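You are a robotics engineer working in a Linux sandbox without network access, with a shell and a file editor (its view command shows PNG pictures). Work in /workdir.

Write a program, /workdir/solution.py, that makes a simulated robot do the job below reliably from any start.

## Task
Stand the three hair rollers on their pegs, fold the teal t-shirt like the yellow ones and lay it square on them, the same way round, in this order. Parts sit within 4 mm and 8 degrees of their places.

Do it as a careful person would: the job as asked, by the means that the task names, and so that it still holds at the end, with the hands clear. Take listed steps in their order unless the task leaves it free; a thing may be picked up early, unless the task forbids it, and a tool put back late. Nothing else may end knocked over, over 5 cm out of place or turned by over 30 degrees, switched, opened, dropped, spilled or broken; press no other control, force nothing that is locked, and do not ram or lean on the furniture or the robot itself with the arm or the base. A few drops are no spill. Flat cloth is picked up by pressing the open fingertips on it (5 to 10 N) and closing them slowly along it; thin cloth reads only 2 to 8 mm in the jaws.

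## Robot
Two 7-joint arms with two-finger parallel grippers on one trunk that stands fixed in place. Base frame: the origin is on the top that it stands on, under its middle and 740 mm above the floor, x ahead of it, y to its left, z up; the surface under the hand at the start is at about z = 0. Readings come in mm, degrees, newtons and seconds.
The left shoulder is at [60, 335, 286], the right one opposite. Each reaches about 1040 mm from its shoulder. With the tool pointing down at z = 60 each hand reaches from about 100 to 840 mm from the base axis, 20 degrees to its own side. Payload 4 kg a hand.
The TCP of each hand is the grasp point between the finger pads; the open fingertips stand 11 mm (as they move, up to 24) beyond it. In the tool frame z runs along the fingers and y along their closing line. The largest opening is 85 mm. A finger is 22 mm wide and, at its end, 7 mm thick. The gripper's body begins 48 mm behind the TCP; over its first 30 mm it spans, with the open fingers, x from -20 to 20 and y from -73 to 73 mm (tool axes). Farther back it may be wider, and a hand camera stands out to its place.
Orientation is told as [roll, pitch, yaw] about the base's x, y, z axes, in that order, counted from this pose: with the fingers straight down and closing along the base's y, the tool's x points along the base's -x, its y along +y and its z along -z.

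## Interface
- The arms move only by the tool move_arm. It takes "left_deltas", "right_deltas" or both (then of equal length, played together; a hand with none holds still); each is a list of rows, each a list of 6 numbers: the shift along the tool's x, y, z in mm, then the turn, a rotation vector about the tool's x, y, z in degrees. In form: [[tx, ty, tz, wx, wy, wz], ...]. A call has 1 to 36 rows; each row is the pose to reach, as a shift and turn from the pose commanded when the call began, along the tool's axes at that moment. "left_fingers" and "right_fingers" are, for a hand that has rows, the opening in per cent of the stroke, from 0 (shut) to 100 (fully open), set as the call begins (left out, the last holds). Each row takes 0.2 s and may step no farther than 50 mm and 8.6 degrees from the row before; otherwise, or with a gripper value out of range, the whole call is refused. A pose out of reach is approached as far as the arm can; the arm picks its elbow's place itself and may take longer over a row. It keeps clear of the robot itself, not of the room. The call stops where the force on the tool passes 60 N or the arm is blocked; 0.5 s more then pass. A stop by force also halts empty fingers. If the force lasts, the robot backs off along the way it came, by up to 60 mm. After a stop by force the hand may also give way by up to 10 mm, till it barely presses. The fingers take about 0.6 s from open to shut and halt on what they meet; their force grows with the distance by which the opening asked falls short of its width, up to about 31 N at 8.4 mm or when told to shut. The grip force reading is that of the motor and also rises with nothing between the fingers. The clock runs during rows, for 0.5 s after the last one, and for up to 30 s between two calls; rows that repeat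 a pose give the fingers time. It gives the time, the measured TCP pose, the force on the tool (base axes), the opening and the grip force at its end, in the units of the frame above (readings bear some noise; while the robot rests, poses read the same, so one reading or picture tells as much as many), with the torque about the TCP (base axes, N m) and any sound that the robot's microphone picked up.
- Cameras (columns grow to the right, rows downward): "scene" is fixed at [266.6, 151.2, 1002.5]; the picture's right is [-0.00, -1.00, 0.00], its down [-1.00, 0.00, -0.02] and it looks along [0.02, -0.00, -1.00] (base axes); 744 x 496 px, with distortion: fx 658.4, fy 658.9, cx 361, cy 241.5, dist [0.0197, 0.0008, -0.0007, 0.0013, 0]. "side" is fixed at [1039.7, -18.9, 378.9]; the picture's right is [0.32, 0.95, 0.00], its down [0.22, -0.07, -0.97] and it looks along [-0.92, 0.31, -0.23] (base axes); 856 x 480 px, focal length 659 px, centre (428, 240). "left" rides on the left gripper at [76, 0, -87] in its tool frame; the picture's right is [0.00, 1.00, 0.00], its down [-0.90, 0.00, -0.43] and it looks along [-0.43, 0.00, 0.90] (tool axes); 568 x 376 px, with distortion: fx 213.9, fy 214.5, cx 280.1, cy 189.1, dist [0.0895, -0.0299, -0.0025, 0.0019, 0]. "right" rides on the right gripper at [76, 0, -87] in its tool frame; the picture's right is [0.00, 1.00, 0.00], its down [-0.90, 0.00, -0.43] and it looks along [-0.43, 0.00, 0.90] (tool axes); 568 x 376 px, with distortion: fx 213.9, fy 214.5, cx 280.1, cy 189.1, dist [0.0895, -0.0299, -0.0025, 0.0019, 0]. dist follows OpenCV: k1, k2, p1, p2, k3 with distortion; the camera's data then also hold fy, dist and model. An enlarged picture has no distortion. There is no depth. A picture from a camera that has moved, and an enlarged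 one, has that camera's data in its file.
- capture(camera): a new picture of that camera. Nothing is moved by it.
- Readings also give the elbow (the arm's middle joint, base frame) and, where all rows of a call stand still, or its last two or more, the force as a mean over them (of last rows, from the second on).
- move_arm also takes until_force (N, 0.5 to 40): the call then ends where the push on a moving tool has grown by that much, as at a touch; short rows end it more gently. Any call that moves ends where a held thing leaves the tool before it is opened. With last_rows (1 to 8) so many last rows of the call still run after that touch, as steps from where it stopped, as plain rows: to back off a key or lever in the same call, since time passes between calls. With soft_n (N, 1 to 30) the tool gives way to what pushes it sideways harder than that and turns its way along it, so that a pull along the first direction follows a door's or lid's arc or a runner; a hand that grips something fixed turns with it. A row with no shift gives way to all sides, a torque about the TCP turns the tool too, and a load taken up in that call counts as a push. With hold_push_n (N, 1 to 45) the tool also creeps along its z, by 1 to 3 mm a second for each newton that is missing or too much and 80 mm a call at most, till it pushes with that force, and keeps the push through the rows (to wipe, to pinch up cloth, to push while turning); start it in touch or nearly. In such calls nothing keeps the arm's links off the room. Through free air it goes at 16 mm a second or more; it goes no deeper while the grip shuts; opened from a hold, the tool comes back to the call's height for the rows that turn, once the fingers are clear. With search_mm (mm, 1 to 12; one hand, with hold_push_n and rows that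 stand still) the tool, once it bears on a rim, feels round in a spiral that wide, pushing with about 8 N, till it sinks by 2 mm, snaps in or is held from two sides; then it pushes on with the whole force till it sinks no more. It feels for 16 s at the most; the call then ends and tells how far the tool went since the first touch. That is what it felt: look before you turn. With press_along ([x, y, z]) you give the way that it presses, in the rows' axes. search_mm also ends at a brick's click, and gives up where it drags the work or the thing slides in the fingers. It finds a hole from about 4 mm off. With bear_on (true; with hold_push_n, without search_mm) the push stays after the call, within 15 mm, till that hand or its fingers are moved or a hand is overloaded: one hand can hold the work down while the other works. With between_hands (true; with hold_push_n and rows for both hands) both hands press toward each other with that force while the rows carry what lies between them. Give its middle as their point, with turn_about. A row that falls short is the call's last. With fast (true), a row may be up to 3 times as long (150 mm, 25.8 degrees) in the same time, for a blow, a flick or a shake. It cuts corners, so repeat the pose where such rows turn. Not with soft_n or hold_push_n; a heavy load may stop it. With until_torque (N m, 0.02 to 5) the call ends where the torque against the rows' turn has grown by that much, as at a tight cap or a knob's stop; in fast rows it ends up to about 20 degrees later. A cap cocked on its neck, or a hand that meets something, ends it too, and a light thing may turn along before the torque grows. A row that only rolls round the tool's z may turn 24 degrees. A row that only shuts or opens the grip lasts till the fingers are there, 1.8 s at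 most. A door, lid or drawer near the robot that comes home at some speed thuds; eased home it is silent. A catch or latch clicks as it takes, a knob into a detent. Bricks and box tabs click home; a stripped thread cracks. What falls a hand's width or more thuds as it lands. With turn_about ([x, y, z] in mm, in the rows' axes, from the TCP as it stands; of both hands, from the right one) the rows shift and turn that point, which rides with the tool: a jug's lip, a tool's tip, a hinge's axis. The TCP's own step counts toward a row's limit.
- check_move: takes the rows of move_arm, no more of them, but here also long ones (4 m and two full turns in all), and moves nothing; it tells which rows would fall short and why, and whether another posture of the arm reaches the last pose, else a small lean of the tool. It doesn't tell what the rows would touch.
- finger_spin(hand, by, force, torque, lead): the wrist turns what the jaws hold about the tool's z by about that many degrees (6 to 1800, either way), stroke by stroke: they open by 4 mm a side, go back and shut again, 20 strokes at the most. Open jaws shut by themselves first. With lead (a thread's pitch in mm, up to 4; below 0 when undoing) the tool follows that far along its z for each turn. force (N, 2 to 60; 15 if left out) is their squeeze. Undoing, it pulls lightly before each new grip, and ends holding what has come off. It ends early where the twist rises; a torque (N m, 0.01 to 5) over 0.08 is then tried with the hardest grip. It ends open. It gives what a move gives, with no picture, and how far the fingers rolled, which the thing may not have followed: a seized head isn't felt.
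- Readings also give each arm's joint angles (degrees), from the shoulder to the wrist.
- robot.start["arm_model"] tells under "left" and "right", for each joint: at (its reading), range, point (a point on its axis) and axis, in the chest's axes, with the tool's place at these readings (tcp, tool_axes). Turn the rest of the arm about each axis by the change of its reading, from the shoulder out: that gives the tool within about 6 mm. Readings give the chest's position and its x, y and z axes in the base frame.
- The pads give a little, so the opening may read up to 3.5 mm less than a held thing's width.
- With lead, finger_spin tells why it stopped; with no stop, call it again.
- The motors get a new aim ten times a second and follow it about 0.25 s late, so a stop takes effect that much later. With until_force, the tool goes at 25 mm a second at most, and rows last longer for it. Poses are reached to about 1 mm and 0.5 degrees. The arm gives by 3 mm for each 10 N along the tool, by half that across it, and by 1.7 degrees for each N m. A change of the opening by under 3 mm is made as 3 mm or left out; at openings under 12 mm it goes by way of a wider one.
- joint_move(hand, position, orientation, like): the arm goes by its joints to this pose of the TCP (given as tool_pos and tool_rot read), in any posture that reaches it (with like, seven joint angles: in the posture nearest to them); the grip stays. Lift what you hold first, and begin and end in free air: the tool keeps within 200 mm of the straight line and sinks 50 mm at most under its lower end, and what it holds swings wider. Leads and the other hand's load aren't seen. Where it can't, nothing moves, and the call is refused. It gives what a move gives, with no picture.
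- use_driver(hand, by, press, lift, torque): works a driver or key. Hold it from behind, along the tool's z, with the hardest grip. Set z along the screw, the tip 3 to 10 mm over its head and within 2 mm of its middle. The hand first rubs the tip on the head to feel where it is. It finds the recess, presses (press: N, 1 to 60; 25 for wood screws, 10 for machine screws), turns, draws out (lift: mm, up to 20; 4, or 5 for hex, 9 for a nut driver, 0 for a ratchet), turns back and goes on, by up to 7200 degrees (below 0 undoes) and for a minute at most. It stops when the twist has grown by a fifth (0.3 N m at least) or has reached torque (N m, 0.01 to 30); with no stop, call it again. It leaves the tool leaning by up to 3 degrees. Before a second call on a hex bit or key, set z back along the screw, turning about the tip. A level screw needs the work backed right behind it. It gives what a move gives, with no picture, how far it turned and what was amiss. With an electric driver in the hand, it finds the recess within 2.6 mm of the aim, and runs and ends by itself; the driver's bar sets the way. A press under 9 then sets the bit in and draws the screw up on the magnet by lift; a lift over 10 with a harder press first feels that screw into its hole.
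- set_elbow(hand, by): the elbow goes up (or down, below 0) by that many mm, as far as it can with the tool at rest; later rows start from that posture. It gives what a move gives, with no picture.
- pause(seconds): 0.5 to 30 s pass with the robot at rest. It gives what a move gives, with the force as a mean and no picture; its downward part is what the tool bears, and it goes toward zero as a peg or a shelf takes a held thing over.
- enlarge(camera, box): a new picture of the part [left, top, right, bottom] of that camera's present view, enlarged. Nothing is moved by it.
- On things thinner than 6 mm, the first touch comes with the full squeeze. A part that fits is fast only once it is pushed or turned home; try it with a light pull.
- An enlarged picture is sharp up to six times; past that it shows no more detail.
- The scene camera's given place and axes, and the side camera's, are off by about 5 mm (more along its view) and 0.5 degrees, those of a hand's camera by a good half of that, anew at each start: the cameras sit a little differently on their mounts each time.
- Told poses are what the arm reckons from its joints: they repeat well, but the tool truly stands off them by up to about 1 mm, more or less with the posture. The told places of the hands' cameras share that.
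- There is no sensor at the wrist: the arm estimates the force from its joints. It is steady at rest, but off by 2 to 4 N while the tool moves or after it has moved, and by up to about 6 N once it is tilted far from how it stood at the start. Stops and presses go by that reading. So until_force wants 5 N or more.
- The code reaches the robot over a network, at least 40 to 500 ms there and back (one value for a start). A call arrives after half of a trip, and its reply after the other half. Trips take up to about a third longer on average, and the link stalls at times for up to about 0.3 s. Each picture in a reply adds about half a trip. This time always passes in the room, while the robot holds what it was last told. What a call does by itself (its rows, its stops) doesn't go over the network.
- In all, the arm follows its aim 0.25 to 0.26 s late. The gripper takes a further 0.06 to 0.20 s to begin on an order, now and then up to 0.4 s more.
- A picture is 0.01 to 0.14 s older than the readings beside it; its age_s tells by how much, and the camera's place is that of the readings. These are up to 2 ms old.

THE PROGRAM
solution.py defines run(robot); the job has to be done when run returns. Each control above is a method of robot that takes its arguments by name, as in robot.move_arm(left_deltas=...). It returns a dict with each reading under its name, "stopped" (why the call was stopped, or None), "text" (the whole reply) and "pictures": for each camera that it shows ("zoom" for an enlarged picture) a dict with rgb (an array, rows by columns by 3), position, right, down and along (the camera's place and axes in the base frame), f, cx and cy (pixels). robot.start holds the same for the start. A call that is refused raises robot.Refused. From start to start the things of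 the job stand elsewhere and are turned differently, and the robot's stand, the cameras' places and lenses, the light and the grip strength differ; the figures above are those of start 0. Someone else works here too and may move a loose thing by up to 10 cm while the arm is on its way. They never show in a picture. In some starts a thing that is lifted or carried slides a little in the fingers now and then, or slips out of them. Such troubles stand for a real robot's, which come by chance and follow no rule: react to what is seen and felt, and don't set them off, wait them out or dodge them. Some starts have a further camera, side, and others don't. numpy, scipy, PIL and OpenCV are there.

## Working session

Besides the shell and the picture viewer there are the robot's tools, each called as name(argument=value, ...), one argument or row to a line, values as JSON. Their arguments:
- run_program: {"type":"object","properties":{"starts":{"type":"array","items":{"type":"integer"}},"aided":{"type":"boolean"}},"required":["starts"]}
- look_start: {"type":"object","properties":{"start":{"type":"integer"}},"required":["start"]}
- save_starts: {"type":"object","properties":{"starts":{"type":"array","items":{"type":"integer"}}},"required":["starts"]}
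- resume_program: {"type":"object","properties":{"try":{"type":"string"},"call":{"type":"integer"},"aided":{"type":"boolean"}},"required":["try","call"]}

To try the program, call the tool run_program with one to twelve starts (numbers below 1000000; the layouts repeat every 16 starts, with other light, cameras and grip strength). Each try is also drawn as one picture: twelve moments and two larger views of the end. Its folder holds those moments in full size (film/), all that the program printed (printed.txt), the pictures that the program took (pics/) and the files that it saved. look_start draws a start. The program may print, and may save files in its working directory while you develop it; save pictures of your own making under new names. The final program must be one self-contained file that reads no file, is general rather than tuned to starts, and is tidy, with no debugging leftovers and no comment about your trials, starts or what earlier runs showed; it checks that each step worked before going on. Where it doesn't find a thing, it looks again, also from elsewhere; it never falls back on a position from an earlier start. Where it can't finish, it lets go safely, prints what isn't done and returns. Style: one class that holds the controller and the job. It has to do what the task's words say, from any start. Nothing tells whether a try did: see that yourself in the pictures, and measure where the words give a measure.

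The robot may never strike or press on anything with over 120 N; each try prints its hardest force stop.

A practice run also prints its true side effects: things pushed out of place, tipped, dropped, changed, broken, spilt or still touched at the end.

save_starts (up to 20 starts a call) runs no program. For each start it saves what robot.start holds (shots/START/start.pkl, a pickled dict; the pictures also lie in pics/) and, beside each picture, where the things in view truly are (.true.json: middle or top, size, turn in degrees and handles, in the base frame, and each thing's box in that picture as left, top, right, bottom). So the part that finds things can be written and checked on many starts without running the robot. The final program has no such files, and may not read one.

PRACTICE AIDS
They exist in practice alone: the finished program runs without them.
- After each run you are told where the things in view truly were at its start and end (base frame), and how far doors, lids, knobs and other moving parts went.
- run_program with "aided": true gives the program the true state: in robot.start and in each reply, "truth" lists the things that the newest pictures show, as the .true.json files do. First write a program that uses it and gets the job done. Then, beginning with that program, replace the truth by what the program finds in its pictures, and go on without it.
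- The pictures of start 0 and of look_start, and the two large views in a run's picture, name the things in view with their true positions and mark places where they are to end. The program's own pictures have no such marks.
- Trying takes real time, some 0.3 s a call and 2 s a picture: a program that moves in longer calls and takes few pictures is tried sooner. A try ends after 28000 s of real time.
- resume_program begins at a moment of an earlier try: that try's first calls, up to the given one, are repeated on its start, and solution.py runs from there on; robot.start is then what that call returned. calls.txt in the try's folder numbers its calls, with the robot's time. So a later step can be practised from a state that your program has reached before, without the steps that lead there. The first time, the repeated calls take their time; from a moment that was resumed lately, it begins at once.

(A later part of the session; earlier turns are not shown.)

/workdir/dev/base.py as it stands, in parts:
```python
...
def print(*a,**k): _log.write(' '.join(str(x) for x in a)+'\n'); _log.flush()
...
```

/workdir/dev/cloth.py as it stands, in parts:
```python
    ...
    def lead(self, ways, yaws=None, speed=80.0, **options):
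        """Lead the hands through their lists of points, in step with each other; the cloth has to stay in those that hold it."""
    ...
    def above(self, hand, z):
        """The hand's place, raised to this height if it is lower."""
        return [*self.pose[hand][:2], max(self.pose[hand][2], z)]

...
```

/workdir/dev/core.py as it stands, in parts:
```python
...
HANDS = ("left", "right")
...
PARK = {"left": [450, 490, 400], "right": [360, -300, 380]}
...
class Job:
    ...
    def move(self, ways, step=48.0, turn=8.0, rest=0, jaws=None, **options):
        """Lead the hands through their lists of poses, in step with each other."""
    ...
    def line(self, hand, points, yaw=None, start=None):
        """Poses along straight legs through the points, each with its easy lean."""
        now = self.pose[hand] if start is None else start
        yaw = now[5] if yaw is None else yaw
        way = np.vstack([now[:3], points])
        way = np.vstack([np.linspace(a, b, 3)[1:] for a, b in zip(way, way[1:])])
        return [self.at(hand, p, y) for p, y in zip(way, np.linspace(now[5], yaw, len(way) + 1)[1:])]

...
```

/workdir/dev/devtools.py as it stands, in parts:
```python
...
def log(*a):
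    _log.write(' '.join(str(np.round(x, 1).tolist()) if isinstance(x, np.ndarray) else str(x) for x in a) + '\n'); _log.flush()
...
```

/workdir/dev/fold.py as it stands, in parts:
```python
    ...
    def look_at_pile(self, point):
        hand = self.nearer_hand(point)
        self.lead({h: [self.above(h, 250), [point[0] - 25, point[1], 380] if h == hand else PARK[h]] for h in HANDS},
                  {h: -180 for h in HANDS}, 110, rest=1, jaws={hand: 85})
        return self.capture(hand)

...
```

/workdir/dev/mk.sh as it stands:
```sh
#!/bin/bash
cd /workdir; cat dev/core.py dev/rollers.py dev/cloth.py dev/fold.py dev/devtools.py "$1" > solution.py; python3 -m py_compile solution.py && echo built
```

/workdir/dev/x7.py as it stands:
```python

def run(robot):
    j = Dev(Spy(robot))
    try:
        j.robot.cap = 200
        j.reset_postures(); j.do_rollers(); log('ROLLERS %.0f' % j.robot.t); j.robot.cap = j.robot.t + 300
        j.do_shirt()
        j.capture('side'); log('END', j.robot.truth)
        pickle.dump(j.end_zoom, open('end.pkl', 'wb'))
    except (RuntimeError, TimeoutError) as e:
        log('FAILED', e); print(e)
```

run_program(
  starts=[8,6,4,14,0,13,3],
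)

```text
start 8: the program ran to its end; ended at 141 s after 86 calls; force stops 0; side effects: none; picture: runs/024_start8/film.png
truly, at the start (base frame, mm): roller stand middle [241.0, -157.0, 39.0], turned -86.0 degrees; hair roller middle [115.0, -130.0, 39.0], turned -86.0 degrees; hair roller middle [87.0, -203.0, 39.0], turned -86.0 degrees; hair roller middle [40.0, -148.0, 39.0], turned -86.0 degrees; teal t-shirt middle [174.0, 143.0, 36.0], its own corners (two of the hem, then the upper outer ends) [[247.0, 139.0, 3.0], [162.0, 122.0, 20.0], [158.0, 244.0, 1.0], [228.0, 66.0, 1.0]], the middle of its top edge [81.0, 191.0, 3.0], 17% lying open; roller board middle [169.0, -162.0, 4.0], turned -86.0 degrees
truly, at the end (base frame, mm): roller stand middle [241.0, -157.0, 39.0], turned -86.0 degrees; hair roller middle [188.0, -162.0, 59.0], turned -108.0 degrees; hair roller middle [242.0, -157.0, 59.0], turned -70.0 degrees; hair roller middle [295.0, -153.0, 59.0], turned -145.0 degrees; teal t-shirt middle [174.0, 143.0, 36.0], its own corners (two of the hem, then the upper outer ends) [[247.0, 139.0, 3.0], [162.0, 122.0, 20.0], [158.0, 244.0, 1.0], [228.0, 66.0, 1.0]], the middle of its top edge [81.0, 191.0, 3.0], 17% lying open; roller board middle [169.0, -162.0, 4.0], turned -86.0 degrees

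start 6: the program ran to its end; ended at 63 s after 35 calls; force stops 0; side effects: none; picture: runs/024_start6/film.png
truly, at the start (base frame, mm): roller stand middle [252.0, 426.0, 39.0], turned 104.0 degrees; hair roller middle [381.0, 422.0, 39.0], turned 104.0 degrees; hair roller middle [396.0, 499.0, 39.0], turned 104.0 degrees; hair roller middle [452.0, 453.0, 39.0], turned 104.0 degrees; teal t-shirt middle [335.0, 81.0, 35.0], its own corners (two of the hem, then the upper outer ends) [[360.0, 21.0, 1.0], [313.0, 72.0, 1.0], [347.0, 187.0, 2.0], [375.0, 105.0, 1.0]], the middle of its top edge [356.0, 96.0, 78.0], 17% lying open; roller board middle [322.0, 444.0, 4.0], turned 104.0 degrees; folded yellow t-shirt middle [323.0, -186.0, 39.0], turned 67.0 degrees; folded yellow t-shirt middle [313.0, -190.0, 18.0], turned 64.0 degrees; linen board middle [317.0, -187.0, 4.0], turned 66.0 degrees
truly, at the end (base frame, mm): roller stand middle [252.0, 426.0, 39.0], turned 104.0 degrees; hair roller middle [381.0, 422.0, 39.0], turned 104.0 degrees; hair roller middle [396.0, 499.0, 39.0], turned 104.0 degrees; hair roller middle [452.0, 453.0, 39.0], turned 104.0 degrees; teal t-shirt middle [335.0, 81.0, 35.0], its own corners (two of the hem, then the upper outer ends) [[360.0, 21.0, 1.0], [313.0, 72.0, 1.0], [347.0, 187.0, 2.0], [375.0, 105.0, 1.0]], the middle of its top edge [356.0, 96.0, 78.0], 17% lying open; folded yellow t-shirt middle [323.0, -186.0, 39.0], turned 67.0 degrees; folded yellow t-shirt middle [313.0, -190.0, 18.0], turned 64.0 degrees; linen board middle [317.0, -187.0, 4.0], turned 66.0 degrees

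start 4: the program ran to its end; ended at 58 s after 35 calls; force stops 0; side effects: none; picture: runs/024_start4/film.png
truly, at the start (base frame, mm): roller stand middle [258.0, 442.0, 39.0], turned 93.0 degrees; hair roller middle [383.0, 413.0, 39.0], turned 93.0 degrees; hair roller middle [413.0, 486.0, 39.0], turned 93.0 degrees; hair roller middle [458.0, 430.0, 39.0], turned 93.0 degrees; teal t-shirt middle [335.0, 81.0, 35.0], its own corners (two of the hem, then the upper outer ends) [[360.0, 21.0, 1.0], [313.0, 72.0, 1.0], [347.0, 187.0, 2.0], [375.0, 105.0, 1.0]], the middle of its top edge [356.0, 96.0, 78.0], 17% lying open; roller board middle [330.0, 446.0, 4.0], turned 93.0 degrees; folded yellow t-shirt middle [370.0, -210.0, 39.0], turned 107.0 degrees; folded yellow t-shirt middle [361.0, -223.0, 18.0], turned 105.0 degrees; linen board middle [366.0, -214.0, 4.0], turned 106.0 degrees
truly, at the end (base frame, mm): roller stand middle [258.0, 442.0, 39.0], turned 93.0 degrees; hair roller middle [383.0, 413.0, 39.0], turned 93.0 degrees; hair roller middle [413.0, 486.0, 39.0], turned 93.0 degrees; hair roller middle [458.0, 430.0, 39.0], turned 93.0 degrees; teal t-shirt middle [335.0, 81.0, 35.0], its own corners (two of the hem, then the upper outer ends) [[360.0, 21.0, 1.0], [313.0, 72.0, 1.0], [347.0, 187.0, 2.0], [375.0, 105.0, 1.0]], the middle of its top edge [356.0, 96.0, 78.0], 17% lying open; folded yellow t-shirt middle [370.0, -210.0, 39.0], turned 107.0 degrees; folded yellow t-shirt middle [361.0, -223.0, 18.0], turned 105.0 degrees; linen board middle [366.0, -214.0, 4.0], turned 106.0 degrees

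start 14: the program ran to its end; ended at 64 s after 37 calls; force stops 0; side effects: none; picture: runs/024_start14/film.png
truly, at the start (base frame, mm): roller stand middle [236.0, 394.0, 39.0], turned 94.0 degrees; hair roller middle [362.0, 368.0, 39.0], turned 94.0 degrees; hair roller middle [390.0, 441.0, 39.0], turned 94.0 degrees; hair roller middle [437.0, 386.0, 39.0], turned 94.0 degrees; teal t-shirt middle [326.0, 107.0, 36.0], its own corners (two of the hem, then the upper outer ends) [[253.0, 111.0, 3.0], [338.0, 128.0, 20.0], [342.0, 6.0, 1.0], [272.0, 184.0, 1.0]], the middle of its top edge [419.0, 59.0, 3.0], 17% lying open; folded yellow t-shirt middle [330.0, -197.0, 39.0], turned 110.0 degrees; roller board middle [308.0, 399.0, 4.0], turned 94.0 degrees; folded yellow t-shirt middle [321.0, -209.0, 18.0], turned 107.0 degrees; linen board middle [325.0, -201.0, 4.0], turned 108.0 degrees
truly, at the end (base frame, mm): roller stand middle [236.0, 394.0, 39.0], turned 94.0 degrees; hair roller middle [362.0, 368.0, 39.0], turned 94.0 degrees; hair roller middle [390.0, 441.0, 39.0], turned 94.0 degrees; hair roller middle [437.0, 386.0, 39.0], turned 94.0 degrees; teal t-shirt middle [326.0, 107.0, 36.0], its own corners (two of the hem, then the upper outer ends) [[253.0, 111.0, 3.0], [338.0, 128.0, 20.0], [342.0, 6.0, 1.0], [272.0, 184.0, 1.0]], the middle of its top edge [419.0, 59.0, 3.0], 17% lying open; folded yellow t-shirt middle [330.0, -197.0, 39.0], turned 110.0 degrees; folded yellow t-shirt middle [321.0, -209.0, 18.0], turned 107.0 degrees; linen board middle [325.0, -201.0, 4.0], turned 108.0 degrees; roller board middle [308.0, 399.0, 4.0], turned 94.0 degrees

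start 0: the program ran to its end; ended at 57 s after 35 calls; force stops 0; side effects: none; picture: runs/024_start0/film.png
truly, at the start (base frame, mm): roller stand middle [284.0, 369.0, 39.0], turned 103.0 degrees; hair roller middle [413.0, 363.0, 39.0], turned 103.0 degrees; hair roller middle [429.0, 440.0, 39.0], turned 103.0 degrees; hair roller middle [484.0, 393.0, 39.0], turned 103.0 degrees; teal t-shirt middle [335.0, 81.0, 35.0], its own corners (two of the hem, then the upper outer ends) [[360.0, 21.0, 1.0], [313.0, 72.0, 1.0], [347.0, 187.0, 2.0], [375.0, 105.0, 1.0]], the middle of its top edge [356.0, 96.0, 78.0], 17% lying open; roller board middle [354.0, 386.0, 4.0], turned 103.0 degrees; folded yellow t-shirt middle [375.0, -175.0, 39.0], turned 73.0 degrees; folded yellow t-shirt middle [365.0, -175.0, 18.0], turned 70.0 degrees; linen board middle [369.0, -176.0, 4.0], turned 72.0 degrees
truly, at the end (base frame, mm): roller stand middle [284.0, 369.0, 39.0], turned 103.0 degrees; hair roller middle [413.0, 363.0, 39.0], turned 103.0 degrees; hair roller middle [429.0, 440.0, 39.0], turned 103.0 degrees; hair roller middle [484.0, 393.0, 39.0], turned 103.0 degrees; teal t-shirt middle [335.0, 81.0, 35.0], its own corners (two of the hem, then the upper outer ends) [[360.0, 21.0, 1.0], [313.0, 72.0, 1.0], [347.0, 187.0, 2.0], [375.0, 105.0, 1.0]], the middle of its top edge [356.0, 96.0, 78.0], 17% lying open; folded yellow t-shirt middle [375.0, -175.0, 39.0], turned 73.0 degrees; folded yellow t-shirt middle [365.0, -175.0, 18.0], turned 70.0 degrees; linen board middle [369.0, -176.0, 4.0], turned 72.0 degrees; roller board middle [354.0, 386.0, 4.0], turned 103.0 degrees

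start 13: the program ran to its end; ended at 51 s after 32 calls; force stops 0; side effects: none; picture: runs/024_start13/film.png
truly, at the start (base frame, mm): roller stand middle [292.0, 404.0, 39.0], turned 101.0 degrees; hair roller middle [420.0, 393.0, 39.0], turned 101.0 degrees; hair roller middle [439.0, 469.0, 39.0], turned 101.0 degrees; hair roller middle [493.0, 421.0, 39.0], turned 101.0 degrees; teal t-shirt middle [326.0, 107.0, 36.0], its own corners (two of the hem, then the upper outer ends) [[253.0, 111.0, 3.0], [338.0, 128.0, 20.0], [342.0, 6.0, 1.0], [272.0, 184.0, 1.0]], the middle of its top edge [419.0, 59.0, 3.0], 17% lying open; roller board middle [363.0, 418.0, 4.0], turned 101.0 degrees; folded yellow t-shirt middle [329.0, -271.0, 39.0], turned 118.0 degrees; folded yellow t-shirt middle [322.0, -279.0, 18.0], turned 116.0 degrees; linen board middle [325.0, -276.0, 4.0], turned 117.0 degrees
truly, at the end (base frame, mm): roller stand middle [292.0, 404.0, 39.0], turned 101.0 degrees; hair roller middle [420.0, 393.0, 39.0], turned 101.0 degrees; hair roller middle [439.0, 469.0, 39.0], turned 101.0 degrees; hair roller middle [493.0, 421.0, 39.0], turned 101.0 degrees; teal t-shirt middle [326.0, 107.0, 36.0], its own corners (two of the hem, then the upper outer ends) [[253.0, 111.0, 3.0], [338.0, 128.0, 20.0], [342.0, 6.0, 1.0], [272.0, 184.0, 1.0]], the middle of its top edge [419.0, 59.0, 3.0], 17% lying open; folded yellow t-shirt middle [329.0, -271.0, 39.0], turned 118.0 degrees; folded yellow t-shirt middle [322.0, -279.0, 18.0], turned 116.0 degrees; linen board middle [325.0, -276.0, 4.0], turned 117.0 degrees

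start 3: the program ran to its end; ended at 88 s after 57 calls; force stops 0; side effects: none; picture: runs/024_start3/film.png
truly, at the start (base frame, mm): roller stand middle [297.0, 423.0, 39.0], turned 93.0 degrees; hair roller middle [423.0, 396.0, 39.0], turned 93.0 degrees; hair roller middle [452.0, 468.0, 39.0], turned 93.0 degrees; hair roller middle [498.0, 413.0, 39.0], turned 93.0 degrees; teal t-shirt middle [309.0, 119.0, 35.0], its own corners (two of the hem, then the upper outer ends) [[284.0, 179.0, 1.0], [331.0, 128.0, 1.0], [297.0, 13.0, 2.0], [269.0, 94.0, 1.0]], the middle of its top edge [288.0, 104.0, 78.0], 17% lying open; roller board middle [369.0, 427.0, 4.0], turned 93.0 degrees; folded yellow t-shirt middle [337.0, -259.0, 39.0], turned 79.0 degrees
truly, at the end (base frame, mm): roller stand middle [297.0, 423.0, 39.0], turned 93.0 degrees; hair roller middle [423.0, 396.0, 39.0], turned 93.0 degrees; hair roller middle [452.0, 468.0, 39.0], turned 93.0 degrees; hair roller middle [498.0, 413.0, 39.0], turned 93.0 degrees; teal t-shirt middle [309.0, 119.0, 35.0], its own corners (two of the hem, then the upper outer ends) [[284.0, 179.0, 1.0], [331.0, 128.0, 1.0], [297.0, 13.0, 2.0], [269.0, 94.0, 1.0]], the middle of its top edge [288.0, 104.0, 78.0], 17% lying open; folded yellow t-shirt middle [337.0, -259.0, 39.0], turned 79.0 degrees; folded yellow t-shirt middle [327.0, -255.0, 18.0], turned 76.0 degrees; linen board middle [331.0, -260.0, 4.0], turned 78.0 degrees
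```

```bash
cd /workdir; grep -A80 ROLLERS runs/024_start8/log.txt | cut -c1-300; echo; grep -A80 ROLLERS runs/024_start3/log.txt | cut -c1-200; echo;  tail -22 runs/024_start6/log.txt | cut -c1-250; for s in 4 14 0 13; do grep -c "reach\|stopped" runs/024_start$s/log.txt; done
```

```text
ROLLERS 94
#59 capture scene
#60 move n=13 t=99.4 dt=5.3 real=3 L 168,565,379 F1,0,0 w85.1 E-48,439 J41,-22,81,94,16,102,38 R 360,-300,380 F1,0,0 w46.0 E99,-320 J22,5,18,89,-1,96,-4 
#61 capture left
pile [193.1, 540.6, 14.0] 199.64 222.89
view 1 
#62 enlarge left
collar [[14.0, 0.85], [104.0, 1.1], [194.0, 5.99], [-76.0, 0.88]]
#63 move n=2 t=101.6 dt=2.2 real=1 L 168,565,379 F1,0,-0 w85.1 E-48,439 J41,-22,81,94,16,102,39 R 359,-300,380 F1,0,-0 w85.1 E99,-321 J22,5,18,89,-1,96,-4 
#64 move n=7 t=105.1 dt=3.5 real=2 L 441,209,399 F0,0,0 w85.1 E127,219 J63,17,65,78,-16,94,-84 R 359,-300,380 F1,-0,0 w85.1 E99,-321 J22,5,18,89,-1,96,-4 
#65 capture left
#66 move n=5 t=107.3 dt=2.2 real=1 L 467,10,289 F0,-1,2 w85.1 E164,97 J68,36,57,72,-30,86,-98 R 359,-300,380 F0,-0,1 w85.1 E99,-321 J22,5,18,89,-1,96,-4 
#67 capture left
view 2 
#68 move n=9 t=111.1 dt=3.8 real=3 L 168,541,378 F0,-1,2 w85.1 E-83,486 J45,-31,70,96,19,106,23 R 359,-299,380 F1,-1,0 w85.1 E99,-321 J22,5,18,89,-1,96,-4 
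#69 capture left
pile [192.4, 540.2, 194.0] 198.95 221.3
view 3 
#70 move n=7 t=113.7 dt=2.6 real=1 L 455,142,178 F-0,-1,0 w50.4 E182,140 J59,32,52,100,-28,62,2 
#71 move n=2 t=114.8 dt=1.1 real=1 L 455,141,153 F-0,0,0 w50.4 E192,133 J58,34,50,103,-30,58,4 
#72 move n=3 t=116.0 dt=1.2 real=1 L 455,142,156 F0,-0,-1 w0.0 E189,133 J59,33,50,103,-30,58,3 
#73 move n=7 t=118.1 dt=2.1 real=2 L 455,142,320 F2,0,-1 w0.0 E144,180 J64,23,57,84,-20,83,-6 
#74 capture side
#75 move n=7 t=120.5 dt=2.4 real=3 L 479,358,339 F1,-0,0 w0.0 E200,213 J43,25,72,85,-24,87,-23 
#76 move n=10 t=123.2 dt=2.7 real=2 L 324,573,319 F1,-2,-0 w0.0 E210,283 J22,21,88,98,-21,82,-34 
#77 move n=15 t=127.4 dt=4.2 real=3 L 91,515,86 F4,-1,2 w0.0 E58,567 J-89,34,45,143,-51,57,77 
#78 capture side
#79 move n=4 t=129.6 dt=2.2 real=2 L 43,523,164 F2,-1,-0 w44.9 E60,488 J-87,21,54,133,-33,70,61 
#80 move n=9 t=132.3 dt=2.7 real=3 L 168,540,379 F-1,-1,1 w84.9 E58,336 J-49,0,14,95,-0,100,63 R 359,-300,380 F-0,-1,2 w85.1 E99,-321 J22,5,18,89,-1,96,-4 
#81 capture left
#82 move n=2 t=133.6 dt=1.3 real=1 L 168,540,379 F-2,-1,1 w84.9 E58,336 J-49,0,14,95,-0,100,64 R 359,-300,380 F-0,-1,2 w85.1 E99,-321 J22,5,18,89,-1,96,-4 
#83 move n=5 t=137.6 dt=4.0 real=5 L 441,208,400 F0,0,-2 w84.9 E143,310 J17,12,-1,76,0,92,-101 R 359,-300,380 F-0,-1,2 w85.1 E99,-321 J22,5,18,89,-1,96,-4 
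#84 capture left
#85 move n=5 t=140.5 dt=2.9 real=2 L 468,11,291 F1,-1,-1 w84.9 E232,214 J35,30,-5,70,2,80,-123 R 359,-300,380 F-0,-1,2 w85.1 E99,-321 J22,5,18,89,-1,96,-4 
#86 capture left

ROLLERS 2
#4 capture scene
#5 move n=13 t=7.0 dt=5.2 real=3 L 449,490,400 F-2,-2,0 w85.1 E136,480 J-60,24,-62,71,21,96,3 R 315,-210,380 F0,-1,-1 w85.1 E89,-288 J63,6,44,90,-3,100,-19 
#6 capture right
pile [323.5, -252.2, -7.0] 201.8 199.36
view 1 
#7 move n=5 t=9.3 dt=2.3 real=2 L 449,490,400 F-2,-2,0 w85.1 E137,480 J-60,24,-62,71,21,96,3 R 298,-252,380 F1,0,-1 w85.1 E74,-320 J61,2,45,94,-0,100,-16 
#8 capture right
pile [309.5, -250.9, -5.0] 203.42 174.22
view 2 
#9 move n=5 t=11.5 dt=2.2 real=2 L 449,490,400 F-2,-2,0 w85.1 E137,480 J-60,24,-62,71,21,96,3 R 284,-251,381 F3,-1,-0 w85.1 E66,-334 J62,-1,43,95,1,100,-19 
#10 capture right
pile [301.8, -249.9, -4.0] 204.06 161.05
view 3 
#11 move n=3 t=14.3 dt=2.8 real=2 L 431,301,420 F-1,0,2 w85.1 E141,416 J-42,17,-66,76,16,97,-20 
#12 set_ n=0 t=15.7 dt=1.4 real=1 L 430,300,420 F-2,0,2 w85.1 E133,396 J-37,14,-56,76,12,96,-16  left hand out of reach, approached as far as the arm can: row 1
#13 capture left
#14 move n=5 t=18.7 dt=3.0 real=2 L 450,489,400 F-1,1,1 w85.1 E140,450 J-53,21,-48,71,15,95,9 R 310,-216,380 F2,-0,1 w85.1 E86,-297 J62,5,42,90,-2,100,-20 
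#15 capture right
pile [321.0, -251.7, -7.0] 202.15 194.6
view 4 
#16 enlarge right
collar [[-7.0, 5.99], [83.0, 0.74], [173.0, 0.59], [-97.0, 0.85]]
#17 move n=2 t=21.7 dt=3.0 real=1 L 450,490,400 F-1,1,2 w85.1 E140,450 J-53,21,-48,71,15,95,9 R 310,-216,380 F2,-0,1 w85.1 E86,-297 J62,5,42,90,-2,100,-20 
#18 move n=5 t=23.9 dt=2.2 real=2 L 409,130,400 F-1,1,4 w85.1 E193,356 J-8,20,-56,74,16,94,-45 R 360,-300,380 F0,-1,-1 w85.1 E99,-297 J49,6,50,89,-4,97,1 
#19 capture left
#20 move n=5 t=26.3 dt=2.4 real=2 L 215,80,290 F-0,-1,0 w85.1 E148,327 J7,13,-61,103,10,79,-71 R 360,-300,380 F0,-1,-1 w85.1 E99,-297 J49,6,50,89,-4,97,1 
#21 capture left
view 5 
#22 move n=9 t=29.9 dt=3.6 real=4 L 449,491,400 F-3,-0,1 w85.1 E142,435 J-49,19,-40,71,12,94,12 R 295,-252,380 F2,-1,0 w85.1 E73,-322 J58,1,42,94,-0,100,-16 
#23 capture right
pile [308.5, -250.5, -6.0] 202.95 170.81
view 6 
#24 move n=5 t=32.2 dt=2.3 real=2 L 449,490,400 F-3,-1,1 w85.1 E141,434 J-49,19,-40,71,12,94,11 R 283,-250,380 F2,-1,0 w85.1 E66,-333 J60,-0,40,96,0,100,-19 
#25 capture right
pile [300.7, -249.6, -4.0] 204.05 159.03
view 7 
#26 move n=5 t=34.4 dt=2.2 real=1 L 449,490,400 F-3,-1,1 w85.1 E141,434 J-49,19,-40,71,12,94,11 R 275,-250,380 F1,-1,1 w85.1 E62,-341 J60,-2,39,96,1,100,-21 
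#27 capture right
pile [295.8, -249.0, -4.0] 203.59 150.41
view 8 
#28 capture scene
#29 move n=5 t=37.1 dt=2.7 real=2 L 449,490,400 F-3,-1,1 w85.1 E141,434 J-49,19,-40,71,12,94,11 R 306,-206,380 F0,-2,1 w85.1 E84,-294 J66,5,44,91,-2,100,-22 
#30 capture right
pile [318.5, -251.4, -6.0] 202.72 189.96
view 9 
#31 move n=5 t=39.6 dt=2.5 real=1 L 450,490,400 F-3,-1,1 w85.1 E141,434 J-49,19,-40,71,12,94,11 R 293,-251,380 F2,-1,2 w85.1 E72,-323 J62,1,46,94,-0,100,-17 
#32 capture right
pile [305.6, -250.1, -5.0] 203.74 167.07
view 10 
#33 move n=5 t=41.9 dt=2.3 real=1 L 449,490,400 F-3,-1,1 w85.1 E141,434 J-49,19,-40,71,12,94,11 R 281,-250,380 F1,-2,2 w85.1 E64,-338 J64,-1,44,96,1,100,-20 
#34 capture right
pile [300.4, -249.4, -5.0] 203.58 158.02
view 11 
#35 move n=3 t=44.0 dt=2.1 real=2 L 430,300,420 F-2,1,-0 w85.1 E126,376 J-30,12,-44,76,8,96,-13 
#36 capture left
#37 move n=5 t=46.6 dt=2.6 real=2 L 449,491,400 F-0,0,2 w85.1 E142,431 J-48,18,-38,71,11,94,12 R 310,-215,380 F-0,-2,1 w85.1 E85,-296 J63,5,43,91,-2,100,-20 
#38 capture right
pile [319.9, -252.0, -7.0] 202.14 192.89
view 12 
#39 move n=5 t=50.1 dt=3.5 real=2 L 341,181,181 F2,1,2 w50.5 E154,400 J-32,17,-60,124,7,41,53 R 359,37,181 F-0,-1,0 w50.2 E91,-80 J85,36,63,102,-49,64,-87 
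#40 move n=2 t=51.3 dt=1.2 real=1 L 340,181,155 F1,2,1 w50.5 E179,401 J-28,20,-55,127,11,35,50 R 359,38,155 F0,-1,0 w50.2 E99,-70 J83,38,61,104,-52,61,-84 
#41 move n=3 t=52.7 dt=1.4 real=1 L 342,181,158 F1,1,0 w0.0 E177,401 J-28,20,-56,127,10,36,50 R 359,37,158 F0,-0,0 w0.0 E98,-72 J84,38,61,104,-51,62,-85 
#42 move n=7 t=54.9 dt=2.2 real=2 L 341,178,320 F0,1,1 w0.0 E72,357 J-48,5,-67,104,-8,73,66 R 358,40,321 F0,1,1 w0.0 E73,-131 J89,27,70,86,-38,82,-101 
#43 capture side
#44 move n=5 t=57.4 dt=2.5 real=2 L 268,6,340 F0,2,3 w0.0 E139,350 J-8,12,-70,96,6,69,27 R 268,-133,341 F1,-1,0 w0.0 E95,-417 J106,-14,65,107,-2,77,-131 
#45 move n=8 t=59.8 dt=2.4 real=2 L 195,-166,320 F-1,1,2 w0.0 E234,209 J37,31,-58,78,24,73,4 R 177,-305,321 F-0,-1,-0 w0.0 E82,-559 J93,-34,71,117,3,96,-128 
#46 move n=15 t=63.7 dt=3.9 real=3 L 432,-195,86 F0,0,2 w0.0 E407,140 J30,71,-52,46,28,79,36 R 416,-334,87 F-0,-1,-1 w0.0 E317,-589 J132,-61,116,99,35,75,-125 
#47 capture side
#48 move n=4 t=66.8 dt=3.1 real=2 L 462,-180,172 F2,-1,2 w43.7 E395,139 J31,67,-52,34,26,92,39 R 451,-357,169 F-0,-1,0 w44.5 E304,-576 J132,-56,112,87,30,89,-120 
#49 move n=2 t=68.7 dt=1.9 real=1 L 464,-136,223 F0,0,1 w43.7 E396,182 J25,61,-56,40,25,95,39 R 449,-402,218 F-1,-1,1 w44.5 E278,-583 J128,-53,110,81,28,98,-115 
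#50 move n=11 t=72.8 dt=4.1 real=2 L 451,490,400 F-2,-1,1 w43.7 E160,371 J-20,15,4,72,-1,93,23 R 294,-252,380 F1,-2,0 w84.7 E230,-504 J132,-36,69,95,23,109,-65 
#51 capture right
#52 move n=2 t=75.5 dt=2.7 real=1 L 450,490,400 F-1,-0,2 w85.1 E159,371 J-20,15,4,72,-1,93,24 R 294,-252,380 F1,-2,0 w84.7 E230,-504 J132,-36,69,95,23,109,-65 
#53 join n=0 t=81.9 dt=6.4 real=4 R 360,-300,380 F-0,-2,-1 w84.7 E48,-338 J14,-2,8,95,0,87,-6 
#54 move n=5 t=84.7 dt=2.8 real=3 L 410,131,400 F-1,1,1 w85.1 E149,306 J19,13,-14,75,3,92,-33 R 360,-300,380 F0,-1,-0 w84.7 E102,-326 J13,6,9,88,-1,97,-4 
#55 capture left
#56 move n=5 t=87.7 dt=3.0 real=2 L 216,80,290 F-0,1,2 w85.1 E104,306 J35,7,-25,103,3,78,-61 R 360,-300,380 F0,-2,0 w84.7 E102,-326 J13,6,9,88,-1,97,-4 
#57 capture left

#16 capture right
pile [315.2, -176.4, -18.0] 203.56 199.56
view 4 
#17 move n=5 t=25.1 dt=3.8 real=3 L 342,183,181 F0,1,-1 w50.3 E192,462 J-42,27,-78,124,25,44,33 R 359,37,181 F-0,0,0 w50.0 E90,-82 J85,36,63,103,-48,64,-88 
#18 move n=2 t=26.3 dt=1.2 real=1 L 342,183,154 F0,2,-1 w50.3 E212,456 J-37,29,-72,127,29,39,30 R 359,37,155 F1,0,1 w50.0 E97,-71 J84,38,60,105,-51,61,-85 
#19 move n=3 t=28.5 dt=2.2 real=1 L 341,182,158 F0,0,-2 w0.0 E209,455 J-37,28,-72,127,28,39,30 R 359,38,159 F0,0,1 w0.0 E96,-73 J84,37,61,104,-51,61,-85 
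#20 move n=7 t=30.8 dt=2.3 real=2 L 341,179,319 F1,1,-2 w0.0 E144,474 J-55,24,-96,104,13,73,40 R 359,40,320 F1,1,1 w0.0 E72,-131 J89,27,70,86,-37,82,-101 
#21 capture side
#22 move n=4 t=33.9 dt=3.1 real=2 L 274,57,340 F0,2,-1 w0.0 E146,399 J-32,16,-92,100,9,71,35 R 262,-82,340 F0,1,1 w0.0 E-24,-241 J140,16,121,107,-26,80,-110 
#23 move n=7 t=36.1 dt=2.2 real=2 L 208,-68,319 F1,1,-1 w0.0 E220,304 J13,23,-72,93,18,68,21 R 165,-200,320 F-0,0,1 w0.0 E-96,-196 J144,29,157,124,-23,95,-91 
#24 move n=15 t=39.9 dt=3.8 real=6 L 436,-142,86 F0,2,-1 w0.0 E422,166 J26,71,-55,48,30,85,47 R 394,-275,87 F0,2,0 w0.0 E311,-460 J149,-42,147,108,4,56,-110 
#25 capture side
#26 move n=4 t=42.5 dt=2.6 real=2 L 471,-133,172 F-1,-1,-2 w44.5 E407,152 J28,69,-55,32,28,100,52 R 424,-305,169 F-0,0,1 w44.5 E275,-471 J143,-38,140,97,5,73,-111 
#27 move n=2 t=43.6 dt=1.1 real=2 L 484,-90,222 F1,2,-2 w44.5 E407,184 J24,64,-56,33,27,104,53 R 412,-348,219 F-0,-0,2 w44.5 E238,-473 J137,-33,140,94,3,82,-106 
#28 move n=11 t=47.1 dt=3.5 real=4 L 449,490,399 F0,1,-0 w44.5 E168,354 J-9,15,19,73,-5,93,27 R 290,-176,380 F0,1,1 w85.3 E159,-382 J146,-16,96,91,12,101,-51 
#29 capture right
#30 move n=2 t=49.4 dt=2.3 real=1 L 449,490,399 F0,1,-1 w84.7 E168,353 J-9,15,19,73,-5,93,27 R 290,-176,380 F0,1,1 w85.3 E159,-382 J146,-16,96,91,12,101,-51 
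#31 join n=0 t=56.4 dt=7.0 real=5 R 360,-300,380 F-0,2,2 w85.3 E48,-339 J13,-2,8,95,0,87,-6 
#32 move n=5 t=59.2 dt=2.8 real=2 L 410,131,400 F1,-1,-1 w84.7 E140,293 J28,12,-2,76,0,92,-30 R 360,-300,380 F-1,0,1 w85.3 E100,-326 J13,5,8,88,-1,96,-5 
#33 capture left
#34 move n=5 t=62.4 dt=3.2 real=3 L 216,80,290 F1,1,0 w84.7 E95,303 J46,6,-14,104,2,78,-60 R 360,-300,381 F-1,0,1 w85.3 E100,-326 J13,5,8,88,-1,96,-5 
#35 capture left
0
1
0
0
```

```bash
cd /workdir; grep "reach\|stopped" runs/024_start14/log.txt | cut -c1-400; python3 - <<'E'
def sub(f,a,b):
    s=open(f).read(); assert s.count(a)==1,(f,a,s.count(a)); open(f,'w').write(s.replace(a,b))
sub('dev/fold.py','''        self.lead({h: [self.above(h, 250), [point[0] - 25, point[1], 380] if h == hand else PARK[h]] for h in HANDS},
                  {h: -180 for h in HANDS}, 110, rest=1, jaws={hand: 85})
''','''        ways = {h: self.line(h, [self.above(h, 250), [point[0] - 20, point[1], 380] if h == hand else PARK[h]], -180) for h in HANDS}
        ways[hand][-1][3:5] = 0
        self.move(ways, step=110, turn=22, rest=1, jaws={hand: 85})
''')
E
cat > dev/brief.py <<'E'
import sys,glob,re
for d in sorted(glob.glob(f'/workdir/runs/{sys.argv[1]}_start*'),key=lambda d:int(re.findall(r'start(\d+)',d)[0])):
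    s=re.findall(r'start(\d+)',d)[0]
    if len(sys.argv)>2 and s not in sys.argv[2].split(','): continue
    out=[]; t=0; v=0; on=False
    for l in open(d+'/log.txt'):
        l=l.strip()
        m=re.search(r' t=([\d.]+)',l)
        if m: t=float(m[1])
        if l.startswith('view'): v=int(l.split()[1])
        if l.startswith('#'):
            if 'out of reach' in l and 'set_' not in l: out.append('REACH'+l.split()[0])
            elif 'stopped' in l and 'as much as was asked' not in l: out.append('STOP'+l.split()[0])
            elif 'join' in l[:12]: out.append('reset')
            if 'heard' in l or 'sound' in l: out.append('SOUND'+l.split()[0])
            continue
        if re.match('stand|loose|camera|pegs|depth|view|grips|pile|collar',l): continue
        if l.startswith('ends'): w=l.split(); l='v%d %.1f/%.1f/%.0f'%(v+1,*map(float,w[-3:]))
        if l.startswith('trailing'): l='v%d tr %.1f/%.1f'%(v,*map(float,l.split()[1:3]))
        if l.startswith('strip'): w=l.split(); l='v%d STRIP w%.0f l%.0f cr%.0f off%.0f fr%.1f'%(v+1,*map(float,w[-5:]))
        if l.startswith('END'): l='END t=%.0f'%t
        if l.startswith('span'): l='%.0f'%float(l.split()[1])
        if l.startswith('FRONT'): l=l[6:].replace(' ','')
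        if l.startswith('HELD'): l=l[5:].replace('?','').replace(' ','')
        if l.startswith('LOST') or l.startswith('FAILED'): l+=' t=%.0f'%t
        out.append(l[:90])
    print('s%s(L%d)'%(s,int(s)%16),'|'.join(out))
E
dev/mk.sh dev/x7.py
```

```text
#4 set_ n=0 t=13.4 dt=1.3 real=1 L 321,368,270 F1,-1,1 w85.2 E119,261 J56,12,76,111,-9,78,-143  left hand out of reach, approached as far as the arm can: row 1
built
```

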